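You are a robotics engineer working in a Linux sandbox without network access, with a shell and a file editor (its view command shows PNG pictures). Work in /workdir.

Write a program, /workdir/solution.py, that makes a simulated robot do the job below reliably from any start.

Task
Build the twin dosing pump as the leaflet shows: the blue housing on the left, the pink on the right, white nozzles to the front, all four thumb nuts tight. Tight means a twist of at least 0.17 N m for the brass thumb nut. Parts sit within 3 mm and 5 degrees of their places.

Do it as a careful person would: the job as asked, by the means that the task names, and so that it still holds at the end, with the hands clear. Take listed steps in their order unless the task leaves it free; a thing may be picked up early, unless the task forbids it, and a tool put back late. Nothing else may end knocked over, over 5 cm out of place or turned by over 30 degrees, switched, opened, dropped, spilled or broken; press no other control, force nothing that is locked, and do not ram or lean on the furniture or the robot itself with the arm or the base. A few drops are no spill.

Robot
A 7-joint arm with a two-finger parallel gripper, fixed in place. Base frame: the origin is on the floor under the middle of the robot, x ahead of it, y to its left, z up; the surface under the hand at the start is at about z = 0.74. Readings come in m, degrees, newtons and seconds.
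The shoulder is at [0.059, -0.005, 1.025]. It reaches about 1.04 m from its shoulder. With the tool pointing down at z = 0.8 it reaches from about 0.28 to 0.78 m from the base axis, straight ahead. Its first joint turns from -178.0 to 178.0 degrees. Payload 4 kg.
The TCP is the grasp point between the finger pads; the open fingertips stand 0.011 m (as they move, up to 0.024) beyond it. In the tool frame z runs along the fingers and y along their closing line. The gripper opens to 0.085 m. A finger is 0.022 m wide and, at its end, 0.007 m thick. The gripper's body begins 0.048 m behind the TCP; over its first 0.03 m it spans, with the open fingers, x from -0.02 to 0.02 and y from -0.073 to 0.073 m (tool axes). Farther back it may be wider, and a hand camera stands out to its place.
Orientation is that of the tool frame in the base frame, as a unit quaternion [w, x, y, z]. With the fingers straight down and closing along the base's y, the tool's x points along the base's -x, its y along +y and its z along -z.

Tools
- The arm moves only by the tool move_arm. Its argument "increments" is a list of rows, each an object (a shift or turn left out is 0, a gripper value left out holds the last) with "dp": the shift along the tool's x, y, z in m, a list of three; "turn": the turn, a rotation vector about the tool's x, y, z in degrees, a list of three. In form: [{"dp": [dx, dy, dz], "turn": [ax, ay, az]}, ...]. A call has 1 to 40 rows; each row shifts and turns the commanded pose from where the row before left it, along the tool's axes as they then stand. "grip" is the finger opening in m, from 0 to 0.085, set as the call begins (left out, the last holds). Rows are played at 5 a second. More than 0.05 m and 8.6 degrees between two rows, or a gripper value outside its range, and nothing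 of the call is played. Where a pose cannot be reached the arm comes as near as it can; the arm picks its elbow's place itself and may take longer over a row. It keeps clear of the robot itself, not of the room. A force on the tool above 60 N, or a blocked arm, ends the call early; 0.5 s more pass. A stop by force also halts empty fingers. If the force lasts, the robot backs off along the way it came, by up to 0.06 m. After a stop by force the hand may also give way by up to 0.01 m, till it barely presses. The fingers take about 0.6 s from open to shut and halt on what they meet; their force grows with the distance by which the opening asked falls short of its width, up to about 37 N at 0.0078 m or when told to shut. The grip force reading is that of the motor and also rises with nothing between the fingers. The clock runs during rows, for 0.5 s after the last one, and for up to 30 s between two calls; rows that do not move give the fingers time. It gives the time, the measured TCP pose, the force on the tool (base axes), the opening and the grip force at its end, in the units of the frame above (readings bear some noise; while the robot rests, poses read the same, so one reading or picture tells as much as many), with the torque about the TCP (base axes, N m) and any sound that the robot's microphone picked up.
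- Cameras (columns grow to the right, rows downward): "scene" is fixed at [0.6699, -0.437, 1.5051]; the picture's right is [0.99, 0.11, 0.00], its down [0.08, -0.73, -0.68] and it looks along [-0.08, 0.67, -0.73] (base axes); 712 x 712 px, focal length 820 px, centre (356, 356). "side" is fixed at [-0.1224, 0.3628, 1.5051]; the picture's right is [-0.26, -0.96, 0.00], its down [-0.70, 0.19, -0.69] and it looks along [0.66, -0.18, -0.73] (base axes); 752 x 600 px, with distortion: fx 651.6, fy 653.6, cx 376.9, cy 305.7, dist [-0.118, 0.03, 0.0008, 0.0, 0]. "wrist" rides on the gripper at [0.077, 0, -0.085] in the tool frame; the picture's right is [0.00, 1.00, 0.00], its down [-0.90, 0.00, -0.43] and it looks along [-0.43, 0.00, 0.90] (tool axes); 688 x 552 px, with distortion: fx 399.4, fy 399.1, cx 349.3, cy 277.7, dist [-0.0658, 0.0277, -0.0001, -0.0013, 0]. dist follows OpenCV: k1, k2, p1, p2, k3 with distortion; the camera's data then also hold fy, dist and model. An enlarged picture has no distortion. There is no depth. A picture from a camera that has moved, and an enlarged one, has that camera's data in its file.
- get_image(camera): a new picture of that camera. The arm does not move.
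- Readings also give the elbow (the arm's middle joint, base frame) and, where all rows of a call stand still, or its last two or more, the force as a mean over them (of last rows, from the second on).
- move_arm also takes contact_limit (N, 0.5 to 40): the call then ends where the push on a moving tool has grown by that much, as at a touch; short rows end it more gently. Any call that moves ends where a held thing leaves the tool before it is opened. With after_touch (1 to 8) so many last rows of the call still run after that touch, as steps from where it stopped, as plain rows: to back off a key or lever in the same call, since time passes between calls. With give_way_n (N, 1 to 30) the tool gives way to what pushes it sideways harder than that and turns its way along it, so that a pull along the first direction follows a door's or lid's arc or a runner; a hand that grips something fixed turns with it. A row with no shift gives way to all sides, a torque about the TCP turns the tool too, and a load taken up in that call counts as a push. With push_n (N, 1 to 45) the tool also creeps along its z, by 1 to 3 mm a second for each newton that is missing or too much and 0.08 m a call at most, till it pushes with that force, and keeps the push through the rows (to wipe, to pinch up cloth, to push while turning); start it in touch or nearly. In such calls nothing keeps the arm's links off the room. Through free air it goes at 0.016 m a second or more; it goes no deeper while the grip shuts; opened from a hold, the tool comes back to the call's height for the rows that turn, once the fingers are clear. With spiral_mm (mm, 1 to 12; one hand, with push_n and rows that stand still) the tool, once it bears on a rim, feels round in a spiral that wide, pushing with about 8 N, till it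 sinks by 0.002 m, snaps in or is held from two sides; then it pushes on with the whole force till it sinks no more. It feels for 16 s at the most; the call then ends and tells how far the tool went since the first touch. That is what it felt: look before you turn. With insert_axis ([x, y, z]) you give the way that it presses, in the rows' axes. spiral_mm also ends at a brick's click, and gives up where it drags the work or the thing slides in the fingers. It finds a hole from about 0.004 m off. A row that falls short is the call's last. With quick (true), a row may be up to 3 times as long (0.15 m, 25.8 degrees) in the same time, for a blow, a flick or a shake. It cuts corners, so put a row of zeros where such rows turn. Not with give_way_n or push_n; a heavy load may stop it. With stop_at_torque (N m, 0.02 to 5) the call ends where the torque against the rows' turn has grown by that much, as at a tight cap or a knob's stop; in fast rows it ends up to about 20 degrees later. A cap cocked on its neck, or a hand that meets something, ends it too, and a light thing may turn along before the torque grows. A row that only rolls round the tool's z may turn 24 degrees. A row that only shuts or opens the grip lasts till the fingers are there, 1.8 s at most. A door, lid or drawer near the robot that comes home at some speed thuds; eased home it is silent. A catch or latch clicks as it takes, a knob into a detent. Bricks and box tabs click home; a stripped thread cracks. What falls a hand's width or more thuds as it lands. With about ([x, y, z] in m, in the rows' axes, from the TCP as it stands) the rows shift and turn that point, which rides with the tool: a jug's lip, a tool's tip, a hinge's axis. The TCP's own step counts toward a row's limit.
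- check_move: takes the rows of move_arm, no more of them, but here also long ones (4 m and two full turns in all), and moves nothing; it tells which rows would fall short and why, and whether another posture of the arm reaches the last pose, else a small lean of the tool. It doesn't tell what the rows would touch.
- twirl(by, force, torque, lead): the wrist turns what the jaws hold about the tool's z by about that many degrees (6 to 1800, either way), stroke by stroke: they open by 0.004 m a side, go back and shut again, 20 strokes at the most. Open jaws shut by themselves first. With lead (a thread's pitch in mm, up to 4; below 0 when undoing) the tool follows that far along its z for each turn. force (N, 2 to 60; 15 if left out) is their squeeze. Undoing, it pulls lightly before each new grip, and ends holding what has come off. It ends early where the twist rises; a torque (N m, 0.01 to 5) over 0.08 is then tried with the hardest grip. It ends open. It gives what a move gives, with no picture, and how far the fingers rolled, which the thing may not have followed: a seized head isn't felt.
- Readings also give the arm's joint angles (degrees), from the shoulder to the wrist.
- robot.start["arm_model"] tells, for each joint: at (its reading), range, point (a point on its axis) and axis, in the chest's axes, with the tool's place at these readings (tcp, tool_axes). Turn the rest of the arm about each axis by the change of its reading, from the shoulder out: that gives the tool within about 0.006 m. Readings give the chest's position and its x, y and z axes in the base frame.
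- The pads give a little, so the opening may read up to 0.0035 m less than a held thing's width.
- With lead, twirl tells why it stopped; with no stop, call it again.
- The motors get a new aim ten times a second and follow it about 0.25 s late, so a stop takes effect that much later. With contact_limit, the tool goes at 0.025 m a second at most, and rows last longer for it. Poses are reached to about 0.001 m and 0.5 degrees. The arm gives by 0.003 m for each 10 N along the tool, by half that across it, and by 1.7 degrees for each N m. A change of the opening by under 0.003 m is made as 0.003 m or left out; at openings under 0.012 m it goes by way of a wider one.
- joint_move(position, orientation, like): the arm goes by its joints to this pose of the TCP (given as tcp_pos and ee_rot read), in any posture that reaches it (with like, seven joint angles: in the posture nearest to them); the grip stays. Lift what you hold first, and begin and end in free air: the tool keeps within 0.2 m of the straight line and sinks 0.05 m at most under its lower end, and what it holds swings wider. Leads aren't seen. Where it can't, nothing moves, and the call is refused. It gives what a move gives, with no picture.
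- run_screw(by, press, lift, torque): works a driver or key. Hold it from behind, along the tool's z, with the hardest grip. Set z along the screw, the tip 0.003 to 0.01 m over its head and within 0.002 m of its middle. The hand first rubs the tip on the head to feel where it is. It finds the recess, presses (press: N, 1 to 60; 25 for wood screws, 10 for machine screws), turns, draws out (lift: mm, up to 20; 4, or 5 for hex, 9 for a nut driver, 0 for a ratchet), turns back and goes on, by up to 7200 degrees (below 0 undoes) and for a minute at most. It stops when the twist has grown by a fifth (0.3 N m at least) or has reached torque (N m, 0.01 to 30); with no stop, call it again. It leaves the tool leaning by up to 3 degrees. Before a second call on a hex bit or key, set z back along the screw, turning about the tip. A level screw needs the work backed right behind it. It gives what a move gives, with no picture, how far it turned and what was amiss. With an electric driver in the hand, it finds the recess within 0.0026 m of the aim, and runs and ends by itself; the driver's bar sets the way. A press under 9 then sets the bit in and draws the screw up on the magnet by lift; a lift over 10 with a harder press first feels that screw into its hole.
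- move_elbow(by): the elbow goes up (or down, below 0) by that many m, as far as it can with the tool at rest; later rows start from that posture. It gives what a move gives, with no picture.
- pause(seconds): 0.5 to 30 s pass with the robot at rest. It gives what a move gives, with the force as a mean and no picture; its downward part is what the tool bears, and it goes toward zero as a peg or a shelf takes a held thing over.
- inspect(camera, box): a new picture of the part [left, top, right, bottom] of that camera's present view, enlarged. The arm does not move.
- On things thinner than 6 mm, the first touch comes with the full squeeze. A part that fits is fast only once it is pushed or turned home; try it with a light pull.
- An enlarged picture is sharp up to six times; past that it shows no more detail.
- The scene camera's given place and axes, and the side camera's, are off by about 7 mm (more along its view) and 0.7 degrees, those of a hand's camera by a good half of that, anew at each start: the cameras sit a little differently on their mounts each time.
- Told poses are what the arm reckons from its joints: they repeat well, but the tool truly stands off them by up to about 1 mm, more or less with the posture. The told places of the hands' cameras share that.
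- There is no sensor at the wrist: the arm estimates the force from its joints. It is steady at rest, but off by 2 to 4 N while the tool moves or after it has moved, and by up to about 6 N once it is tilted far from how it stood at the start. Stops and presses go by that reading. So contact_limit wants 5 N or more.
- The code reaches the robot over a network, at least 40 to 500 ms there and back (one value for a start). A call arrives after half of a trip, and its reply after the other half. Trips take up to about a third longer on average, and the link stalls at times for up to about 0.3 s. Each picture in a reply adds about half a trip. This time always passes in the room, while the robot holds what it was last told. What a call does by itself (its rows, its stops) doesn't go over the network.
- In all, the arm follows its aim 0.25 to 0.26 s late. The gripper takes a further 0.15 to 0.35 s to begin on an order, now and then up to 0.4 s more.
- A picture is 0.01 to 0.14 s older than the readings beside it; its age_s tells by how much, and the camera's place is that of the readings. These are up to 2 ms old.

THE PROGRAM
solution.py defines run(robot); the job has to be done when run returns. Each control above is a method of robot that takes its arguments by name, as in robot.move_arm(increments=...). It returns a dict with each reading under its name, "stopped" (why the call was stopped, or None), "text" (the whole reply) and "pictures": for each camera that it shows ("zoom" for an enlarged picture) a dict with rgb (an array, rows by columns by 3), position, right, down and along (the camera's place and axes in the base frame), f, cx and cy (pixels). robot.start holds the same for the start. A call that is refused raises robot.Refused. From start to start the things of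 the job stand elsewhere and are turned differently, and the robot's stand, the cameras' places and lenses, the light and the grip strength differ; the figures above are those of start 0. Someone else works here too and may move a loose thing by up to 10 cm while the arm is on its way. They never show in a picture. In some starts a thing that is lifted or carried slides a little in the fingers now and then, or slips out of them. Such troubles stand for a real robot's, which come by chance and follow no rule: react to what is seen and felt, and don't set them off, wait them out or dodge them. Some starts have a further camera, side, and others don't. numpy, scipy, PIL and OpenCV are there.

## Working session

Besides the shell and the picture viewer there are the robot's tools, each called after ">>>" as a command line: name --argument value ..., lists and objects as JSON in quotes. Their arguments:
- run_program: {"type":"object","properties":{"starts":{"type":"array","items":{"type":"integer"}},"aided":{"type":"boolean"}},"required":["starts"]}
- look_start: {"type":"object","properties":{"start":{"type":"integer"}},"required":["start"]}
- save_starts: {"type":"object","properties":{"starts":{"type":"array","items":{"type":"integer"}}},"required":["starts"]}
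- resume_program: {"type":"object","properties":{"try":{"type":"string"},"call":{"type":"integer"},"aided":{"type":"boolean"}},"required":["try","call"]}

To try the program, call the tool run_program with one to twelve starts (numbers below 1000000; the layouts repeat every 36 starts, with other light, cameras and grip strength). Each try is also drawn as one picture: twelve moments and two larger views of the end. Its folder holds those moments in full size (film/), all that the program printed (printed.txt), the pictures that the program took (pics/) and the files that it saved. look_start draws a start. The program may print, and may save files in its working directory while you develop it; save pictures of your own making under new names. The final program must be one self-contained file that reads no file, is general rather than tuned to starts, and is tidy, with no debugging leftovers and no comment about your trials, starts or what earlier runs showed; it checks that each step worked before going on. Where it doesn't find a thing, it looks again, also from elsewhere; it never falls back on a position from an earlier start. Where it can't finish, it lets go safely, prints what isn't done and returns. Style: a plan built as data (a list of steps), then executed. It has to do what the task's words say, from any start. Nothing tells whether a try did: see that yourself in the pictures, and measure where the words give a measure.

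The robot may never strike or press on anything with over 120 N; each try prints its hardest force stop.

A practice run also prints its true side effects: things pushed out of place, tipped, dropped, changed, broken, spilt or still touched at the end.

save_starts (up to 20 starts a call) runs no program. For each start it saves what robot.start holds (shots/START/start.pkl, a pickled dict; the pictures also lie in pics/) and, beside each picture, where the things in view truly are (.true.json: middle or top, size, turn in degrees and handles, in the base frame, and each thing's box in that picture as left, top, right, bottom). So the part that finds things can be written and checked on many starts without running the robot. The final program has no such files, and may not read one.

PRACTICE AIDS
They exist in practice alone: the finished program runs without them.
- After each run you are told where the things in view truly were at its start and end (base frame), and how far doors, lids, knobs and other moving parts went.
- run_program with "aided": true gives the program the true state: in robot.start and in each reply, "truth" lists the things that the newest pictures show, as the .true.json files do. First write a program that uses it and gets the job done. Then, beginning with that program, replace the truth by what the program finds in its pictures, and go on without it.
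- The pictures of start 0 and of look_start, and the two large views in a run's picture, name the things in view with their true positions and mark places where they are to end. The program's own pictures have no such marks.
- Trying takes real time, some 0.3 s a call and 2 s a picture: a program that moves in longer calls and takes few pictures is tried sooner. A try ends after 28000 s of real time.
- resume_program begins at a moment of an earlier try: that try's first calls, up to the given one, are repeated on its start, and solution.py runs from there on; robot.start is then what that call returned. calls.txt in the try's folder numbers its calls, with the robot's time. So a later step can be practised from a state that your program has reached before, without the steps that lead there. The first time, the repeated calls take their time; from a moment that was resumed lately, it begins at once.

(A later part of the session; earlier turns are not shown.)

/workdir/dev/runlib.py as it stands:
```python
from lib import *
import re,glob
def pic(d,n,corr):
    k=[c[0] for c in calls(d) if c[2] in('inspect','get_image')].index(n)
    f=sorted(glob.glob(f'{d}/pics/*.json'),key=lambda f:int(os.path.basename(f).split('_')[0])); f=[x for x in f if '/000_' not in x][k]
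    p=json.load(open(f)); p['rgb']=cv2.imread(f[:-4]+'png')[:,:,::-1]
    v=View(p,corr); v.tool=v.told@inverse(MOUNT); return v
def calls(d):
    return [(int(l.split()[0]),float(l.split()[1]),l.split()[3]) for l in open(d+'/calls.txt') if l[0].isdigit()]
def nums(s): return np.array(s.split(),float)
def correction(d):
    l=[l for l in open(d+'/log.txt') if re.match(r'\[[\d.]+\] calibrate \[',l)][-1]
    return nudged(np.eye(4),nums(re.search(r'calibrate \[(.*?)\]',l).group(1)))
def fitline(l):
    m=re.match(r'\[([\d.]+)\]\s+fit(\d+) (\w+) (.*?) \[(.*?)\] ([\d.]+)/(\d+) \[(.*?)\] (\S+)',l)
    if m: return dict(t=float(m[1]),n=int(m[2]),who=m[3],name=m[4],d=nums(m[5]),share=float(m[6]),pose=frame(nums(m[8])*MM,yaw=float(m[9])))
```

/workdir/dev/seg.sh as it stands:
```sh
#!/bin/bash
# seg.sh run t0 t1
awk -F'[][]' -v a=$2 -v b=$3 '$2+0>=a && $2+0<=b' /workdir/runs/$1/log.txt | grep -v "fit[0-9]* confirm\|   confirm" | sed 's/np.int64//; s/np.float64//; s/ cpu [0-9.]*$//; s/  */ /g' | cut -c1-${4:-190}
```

View /workdir/dev/m2.png

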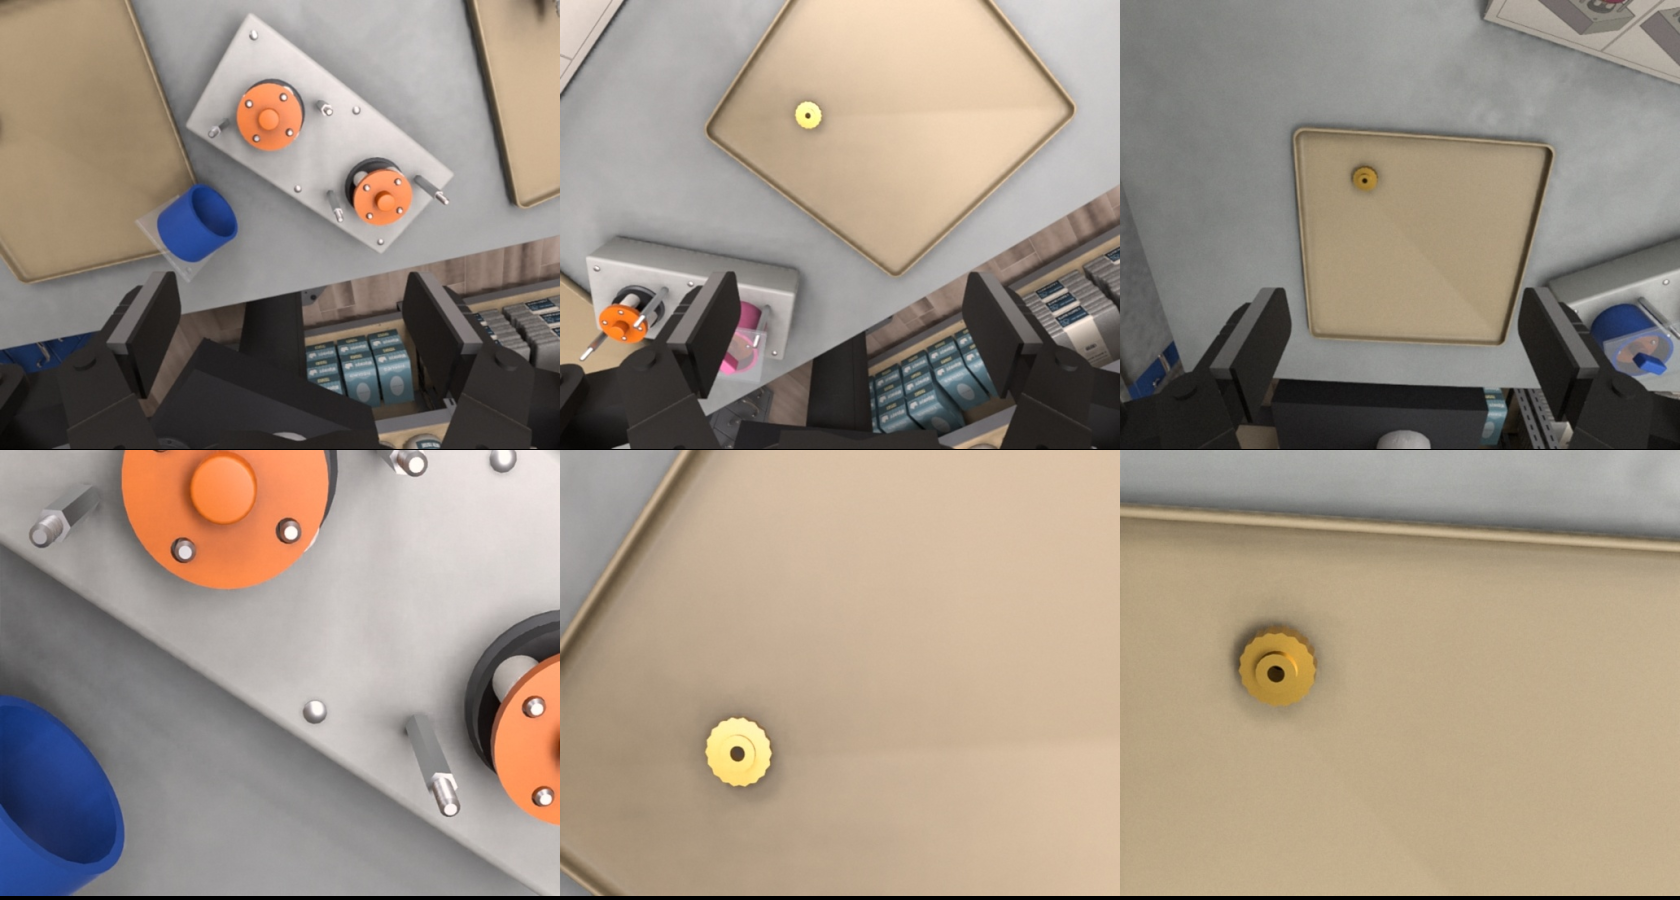

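View /workdir/dev/m1.png

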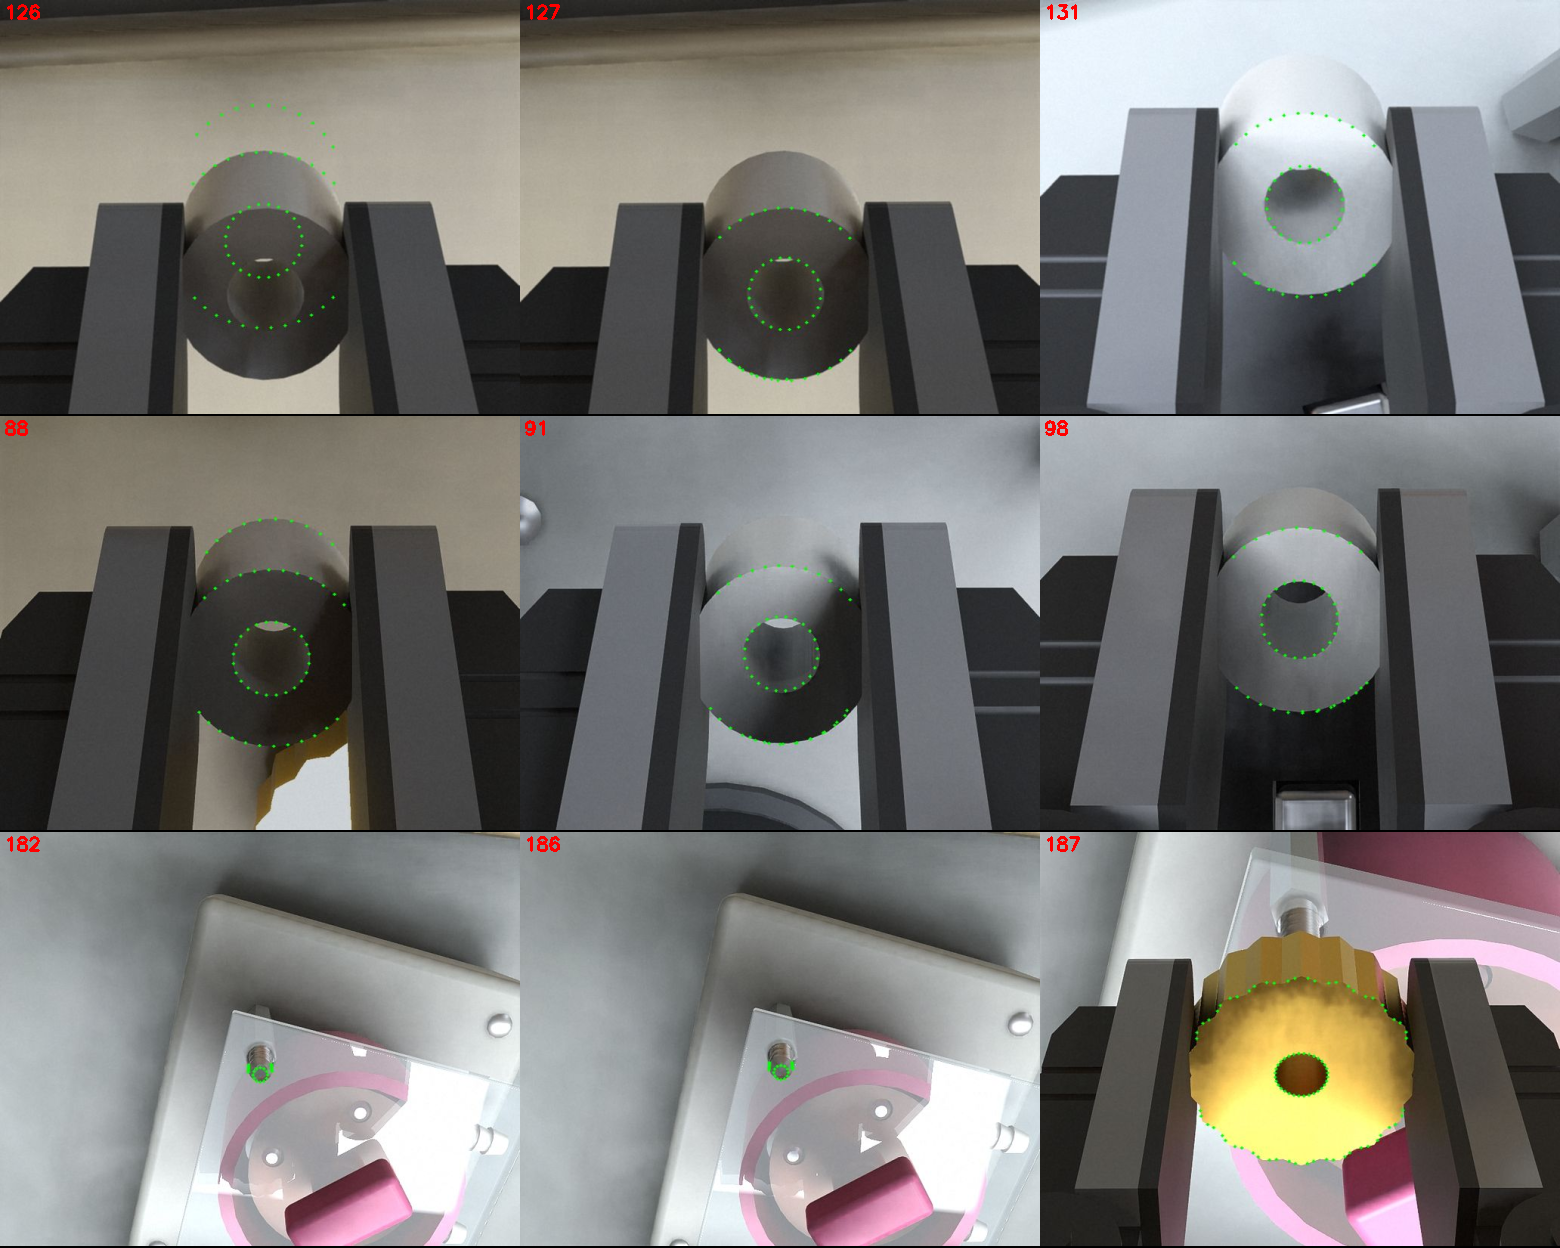

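```bash
cd /workdir/dev
./seg.sh 022_start11 925 1004 150 | cut -c1-150 | grep -v "set_grip\|hold thumb"; echo; ./seg.sh 022_start15 618 631 150; python3 - <<'E'
from runlib import *
for f in sorted(glob.glob('/workdir/runs/02[12]_*/log.txt')):
    prev=None
    for l in open(f):
        x=fitline(l)
        if x and x['who']=='locate_held':
            if prev and prev['t']==x['t']: print(f[14:26],prev['t'],prev['n'],prev['name'],prev['share'],x['share'],(x['pose'][:3,3]-prev['pose'][:3,3])*1e3)
            elif np.abs(x['d'][:3]).max()>1.6 or np.abs(x['d'][3:]).max()>2.2: print(f[14:26],x['t'],x['n'],x['name'],x['share'],'d',x['d'])
            prev=x
E
```

```text
[929.6] fit207 look_at thumb nut [ 1.15 2.21 -0.64 0.02 -0.17 -0.03] 0.72/104 [539. 69.5 743.3] -5.6
[933.6] fit208 look_at thumb nut [-0.92 -0.17 0.06 0. 0.01 5.17] 0.34/104 [538.1 69.3 744. ] -0.5
[933.6] TROUBLE in do the thumb nut is not where it was
[945.0] fit210 look_at thumb nut [ 1.25 -0.58 -0.64 -0.05 -0.18 -0. ] 0.73/104 [539.2 69.4 743.3] 14.4
[949.0] fit211 look_at thumb nut [-1.04 -0.08 0.05 -0.01 0.01 -4.55] 0.35/104 [538.1 69.3 744. ] 9.8
[949.0] TROUBLE in do the thumb nut is not where it was
[961.2] fit214 look_at thumb nut [ 0.74 0.29 -0.66 0.12 -0.12 0. ] 0.72/104 [538.5 70.5 743.3] 14.4
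[965.3] fit215 look_at thumb nut [ 0.34 0.07 -1.62 0.31 -0.31 0.01] 0.69/104 [538.8 70.5 742.3] 14.4
[968.5] feel left 0.4 [-1.5, 0.0, 1.3] 
[972.4] fit216 locate_held thumb nut [-1. -0.16 1.74 0.02 0.08 0.11] 0.62/84 [538.5 69.9 771. ] 14.2
[977.6] fit217 locate_held thumb nut [-0.24 -0. 0.32 0.08 0.03 0.03] 0.62/84 [ 459.5 -373.4 875.4] 25.6
[977.6] fit218 follow_drive drive [-0. -0.01 -0.01 -0. -0. -0. ] 0.81/48 [ 419.6 -276.8 739.9] -64.4
[980.2] fit219 locate_held thumb nut [ 0.02 0. -0.01 -0.03 0.01 0.04] 0.60/84 [ 482.3 -339.8 857.7] 25.6
[980.2] fit220 locate_held thumb nut [ 0.86 0.14 -0.56 -0.23 -0.4 0.91] 0.54/84 [ 481.2 -341.8 855.2] 24.3
[983.5] feel left 0.3 [-1.0, 1.9, -0.3] 
[983.5] landed back thumb nut on the right Landing(yaw=(90), drop=0, cost=0.04671376381767686) -1.37 [-1.0, 1.9, -0.3]
[992.0] twirl 150.0 2 None [-22.3, 42.0, 29.9, 81.7, -22.2, 62.0, -37.7] [-0.8, -0.5, -0.3]
[999.0] fit221 seat_error thumb nut [ 0.14 -0.75 -0.26 -0.01 0.01 -0.78] 0.35/104 [ 482. -341.4 847.4] -65.2
[999.0] fit222 follow_part shape [ 0.01 0.15 -0.27 -0. 0. 0.03] 0.36/104 [ 482. -341.2 847.2] -65.1
[999.0] seat back thumb nut on the right [ 0.15 -0.59 5.56 0. 0. -0.75]
[999.0] do back thumb nut on the right DONE joints [-22.0, 39.3, 30.8, 78.8, -20.6, 67.2, -39.0] [ 0.09 64.57]

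[624.4] fit125 look_at roller [0.45 0.07 0.12 0.01 0.01 0. ] 0.96/93 [135.6 526.2 744. ] -2.6
[628.7] feel left 0.6 [-0.7, 1.6, -0.2] 
021_start20/ 417.8 124 roller 0.52 0.53 [-2.1 -7.3 -3.9]
021_start21/ 162.0 56 rotor 0.82 d [ 0.02 -0.08  2.11 -0.02  0.04 -1.75]
021_start23/ 690.1 159 thumb nut 0.98 d [-0.01 -0.07  0.01 -0.   -0.02  3.73]
021_start26/ 626.5 173 thumb nut 0.56 0.47 [-1.4 -0.4  3.8]
022_start10/ 453.7 115 roller 0.82 d [-1.69 -0.18 -0.02  0.34 -5.11  0.72]
022_start11/ 972.4 216 thumb nut 0.62 d [-1.   -0.16  1.74  0.02  0.08  0.11]
022_start11/ 980.2 219 thumb nut 0.6 0.54 [-1.1 -2.  -2.5]
022_start12/ 622.5 167 thumb nut 0.92 d [ 0.63 -0.03  0.03  0.19  1.09 -2.55]
022_start13/ 195.9 57 rotor 0.45 d [ 1.29  0.24  1.64 -0.26  3.86  2.45]
022_start13/ 195.9 57 rotor 0.45 0.64 [-2.1 -1.2 -3.7]
022_start15/ 190.9 61 rotor 0.66 d [-2.02  0.35  1.06 -0.15 -2.32  0.12]
022_start15/ 491.6 109 roller 0.17 0.83 [-3.7  0.7 -0.1]
022_start15/ 633.4 126 roller 0.25 0.7 [ 8.6 -9.6 -5.9]
022_start19/ 311.8 88 roller 0.59 0.44 [-0.7 -2.2 -8.7]
022_start19/ 316.6 90 roller 0.47 0.66 [-6.4 -3.9 -4. ]
022_start24/ 148.9 66 rotor 0.83 d [-0.1   0.04  2.71 -0.46 -0.08  0.05]
022_start24/ 406.9 114 roller 0.21 d [ 0.1   0.   -0.36 -0.01 -2.91 -0.  ]
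022_start24/ 406.9 114 roller 0.21 0.85 [ 0.2 -0.1  3.4]
022_start3/l 806.4 175 thumb nut 0.59 0.61 [-0.2 -0.1 -0.3]
022_start7/l 126.8 51 rotor 0.39 d [ 1.24  0.03  0.71 -0.21  3.26 -2.2 ]
022_start7/l 126.8 51 rotor 0.39 0.77 [-1.1  0.7 -2.3]
```

```bash
cd /workdir/dev; grep "STOP\|twirl\|UNW" ../runs/022_start11/log.txt | cut -c1-150; grep -v "^[0-9]* [0-9.]* s [a-z_]*$" ../runs/022_start11/calls.txt | head; ./seg.sh 022_start11 232 268 150 | grep -v look_at; for r in "10 866" "11 819" "12 618" "13 892" "7 790"; do set -- $r; echo == $1;  ./seg.sh 022_start$1 $(($2-6)) $(($2+13)) 130 | grep "follow_drive\|locate_held\|landed" | sed 's/Landing(.*)//'; done
```

```text
[267.0] UNWOUND [20.2, 33.4, 32.8, 114.1, -155.0, -47.4, 59.7] [-27.8, 18.7, 3.2, 70.2, -1.0, 91.0, 1.3]
[622.5] feel left 2.7 [-0.2, 0.1, -1.8] STOP cpu 0.0
[724.6] feel left 1.3 [-1.2, -2.8, 0.2] STOP cpu 0.0
[733.2] twirl 150.0 2 None [-12.4, 22.7, 30.6, 117.2, -15.9, 43.9, -42.1] [-2.4, 0.2, -1.6]
[755.8] STOPPED stopped in row 5: the held thing left the tool; the commanded pose is now the measured one [-1.4, 2.1, -2.3] 0.0 [0.5396, 0.0302, 0.80
[791.6] feel left 3.3 [-2.3, -0.8, -0.6] STOP cpu 0.0
[819.3] feel left 6.6 [0.6, -0.3, -0.8] STOP cpu 0.0
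[838.3] twirl 150.0 2 None [-12.5, 31.4, 29.8, 102.6, -19.0, 51.0, -43.2] [0.0, -0.5, -1.0]
[872.4] feel left 3.5 [-1.5, 0.3, -0.4] STOP cpu 0.0
[910.7] twirl 150.0 2 None [-20.0, 34.7, 34.1, 98.0, -22.8, 54.3, -46.6] [0.2, 0.2, -0.9]
[992.0] twirl 150.0 2 None [-22.3, 42.0, 29.9, 81.7, -22.2, 62.0, -37.7] [-0.8, -0.5, -0.3]
[238.0] fit83 locate_held roller [ 0.01 -0.06 -0.2 0.04 -0.35 0.11] 0.79/58 [ 400.6 -177. 875.9] 100.3
[238.0] fit84 follow_drive drive [ 0.2 -0.26 -0.1 -0.01 0.01 -0.04] 0.75/282 [ 419.9 -276.8 739.8] -64.5
[238.0] fit85 follow_part shape [-0.08 0.02 -0.01 -0. 0. -0.98] 0.77/263 [ 395.6 -226.6 796.7] -65.9
[240.8] fit86 locate_held roller [ 0.07 0.01 0.07 -0.01 0.3 -0.02] 1.00/58 [ 388.4 -210.6 833.1] 99.1
[245.1] feel left 0.6 [-3.3, -1.1, -0.9] 
[245.1] landed roller 2 of the left rotor Landing(yaw=(165), drop=10.5, cost=(6.149094423804628)) -0.56 [-3.3, -1.1, -0.9]
[247.2] set_grip 18 -> 17.7 0.0 N [-3.2, -1.2, -0.9]
[250.5] fit87 follow_part shape [ 0.14 -0.32 1.1 0.02 -0. 0. ] 1.00/59 [ 388.4 -210.5 805.7] -65.9
[250.5] seat roller 2 of the left rotor [ 0.14 -0.32 1.1 0. 0. 0. ]
[250.5] do roller 2 of the left rotor DONE joints [20.2, 33.4, 32.8, 114.1, -155.0, -47.4, 59.7] [42.2 56.99]
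[267.0] UNWOUND [20.2, 33.4, 32.8, 114.1, -155.0, -47.4, 59.7] [-27.8, 18.7, 3.2, 70.2, -1.0, 91.0, 1.3]
[267.0] hold roller twist 23 tilt 12 rel [-1.46 0. 30.94] w 14 cost 7.0
== 10
[862.8] fit187 locate_held thumb nut [-0.07 0.06 0.01 -0.24 -0.27 -0.09] 0.96/84 [ 399.1 -187.6 858.2] 56.6
[866.8] landed back thumb nut on the left  4.66 [2.4, 1.3, -1.3]
[871.9] fit188 locate_held thumb nut [ 0.03 -0.06 0.02 0.23 0.33 0.06] 0.94/84 [ 376.8 -220.9 875. ] 41.9
[871.9] fit189 follow_drive drive [-0.1 0.03 0.18 -0. -0. 0.04] 0.81/72 [ 385.3 -225.6 740. ] -63.3
[875.6] fit190 locate_held thumb nut [ 0.09 0.03 -0.11 -0.09 0.05 -0.03] 1.00/84 [ 398.3 -188. 858.2] 41.9
== 11
[813.8] fit183 locate_held thumb nut [0.02 0.01 0. 0.05 0.1 0.03] 0.94/86 [ 411. -272.1 874.7] 100.4
[813.8] fit184 follow_drive drive [-0.42 0.07 -0.1 0. 0. 0.06] 0.78/72 [ 419.5 -276.8 739.8] -64.4
[816.4] fit185 locate_held thumb nut [ 0.01 0.03 -0.03 -0.11 -0.02 -0.03] 0.98/86 [ 433.6 -239.4 858.1] 100.4
[819.3] landed back thumb nut on the left  5.11 [0.6, -0.3, -0.8]
[823.7] fit186 locate_held thumb nut [ 0.01 -0.02 -0. 0.06 0.08 0.05] 0.93/86 [ 412. -272.1 874.8] 100.8
[823.7] fit187 follow_drive drive [ 0.35 0.04 -0.06 0. 0. -0. ] 0.78/72 [ 419.8 -276.8 739.9] -64.4
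[826.3] fit188 locate_held thumb nut [ 0.02 0.02 -0.03 -0.1 0.02 0.02] 0.98/86 [ 433.7 -240. 857.5] 100.7
[829.8] landed back thumb nut on the left  -0.19 [-0.9, 0.5, 2.6]
== 12
[613.8] fit164 locate_held thumb nut [ 0.04 -0. -0.02 0.06 0.04 -0.04] 0.90/88 [ 334.2 -224.1 874.9] 118.0
[613.8] fit165 follow_drive drive [ 0.19 0.17 0.31 -0. 0. -0.14] 0.80/74 [ 443.6 -188.8 740.2] -16.9
[615.7] fit166 locate_held thumb nut [-0.04 0. 0.05 0.01 -0.04 -0.02] 0.97/88 [ 354.5 -192. 857.7] 118.0
[618.4] landed front thumb nut on the left  4.01 [0.7, -1.8, 0.2]
[622.5] fit167 locate_held thumb nut [ 0.63 -0.03 0.03 0.19 1.09 -2.55] 0.92/84 [ 334.7 -223.6 874.9] 120.6
[622.5] fit168 follow_drive drive [ 0.11 0.18 0.32 -0. 0. 0.03] 0.75/73 [ 443.7 -188.6 740.2] -16.9
[624.5] fit169 locate_held thumb nut [-0.02 -0. 0.01 0.04 -0.04 -0.04] 1.00/84 [ 354.7 -191.4 857.5] 118.4
[627.5] landed front thumb nut on the left  -0.28 [-0.8, -0.5, 3.0]
== 13
[888.9] fit178 locate_held thumb nut [ 0.04 0.02 -0.06 -0.07 0.01 -0.06] 0.98/86 [407.8 310.1 858. ] 81.7
[892.8] landed back thumb nut on the left  4.8 [0.0, 1.8, 0.7]
[898.0] fit179 locate_held thumb nut [ 0.08 -0.04 -0.03 0.17 0.55 -0.34] 0.99/87 [437.9 285.7 874.9] 82.0
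[898.0] fit180 follow_drive drive [-0.01 0.35 -0.42 -0. 0. 0.03] 0.61/72 [438.5 285.1 739.8] 6.6
[901.7] fit181 locate_held thumb nut [ 0.03 0.02 -0.06 -0.04 -0.02 -0.03] 0.98/87 [407.4 310.2 857.8] 81.5
== 7
[784.1] fit183 locate_held thumb nut [-0. -0. 0.02 -0. 0.01 -0.02] 0.97/88 [515.7 181.4 876.1] 116.5
[784.1] fit184 follow_drive drive [-0.06 0.21 -0.2 -0. 0. 0.1 ] 0.82/100 [529.5 241.8 739.8] -93.5
[786.9] fit185 locate_held thumb nut [ 0.03 0.04 -0.09 -0.19 -0.07 -0.1 ] 0.94/88 [499.7 216.4 857.7] 116.5
[790.2] landed front thumb nut on the right  4.9 [0.4, -0.8, -0.2]
[794.8] fit186 locate_held thumb nut [-0.02 -0.04 0.06 0.17 0.22 0.12] 0.97/88 [516.3 180.7 875.5] 116.4
[794.8] fit187 follow_drive drive [-0.01 -0.03 -0.22 -0. 0. -0.01] 0.85/101 [529.5 241.8 739.8] -93.5
[797.6] fit188 locate_held thumb nut [ 0.07 0.04 -0.12 -0.15 -0.04 -0.09] 0.97/88 [499.6 216.1 857.6] 116.5
[801.1] landed front thumb nut on the right  0.01 [0.3, -1.6, 0.5]
```

```bash
cd /workdir && wc -l dev/*.py && cat dev/build.py
```

```text
    51 dev/base.py
     3 dev/build.py
    90 dev/debug.py
    26 dev/e1.py
    46 dev/e2.py
    25 dev/e3.py
    27 dev/e4.py
    15 dev/e5.py
    24 dev/fing.py
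     7 dev/fits.py
    68 dev/geo.py
    46 dev/geo2.py
    30 dev/lib.py
     9 dev/m.py
    13 dev/mont.py
   253 dev/old_p5_job.py
   405 dev/p1_vision.py
   178 dev/p2_parts.py
   251 dev/p3_hand.py
   181 dev/p4_eyes.py
   168 dev/p5_bench.py
   382 dev/p6_job.py
    16 dev/runlib.py
    10 dev/summ.py
    18 dev/summ2.py
    14 dev/t_ana.py
    23 dev/t_ana2.py
    28 dev/t_cal.py
    35 dev/t_det.py
    23 dev/t_drv.py
    55 dev/t_fix.py
    16 dev/t_fix2.py
     9 dev/t_lay.py
     7 dev/t_m.py
    35 dev/t_noz.py
    11 dev/t_nut.py
    25 dev/t_rim.py
    27 dev/t_seat.py
     6 dev/t_w.py
     8 dev/truth.py
   205 dev/vis.py
    33 dev/x_fast.py
     1 dev/x_none.py
     1 dev/x_nut.py
  2904 total
import sys
parts=['p1_vision.py','p2_parts.py','p3_hand.py','p4_eyes.py','p5_bench.py','p6_job.py']+[a+'.py' for a in sys.argv[1:]]
open('/workdir/solution.py','w').write(''.join(open('/workdir/dev/'+p).read() for p in parts))
```

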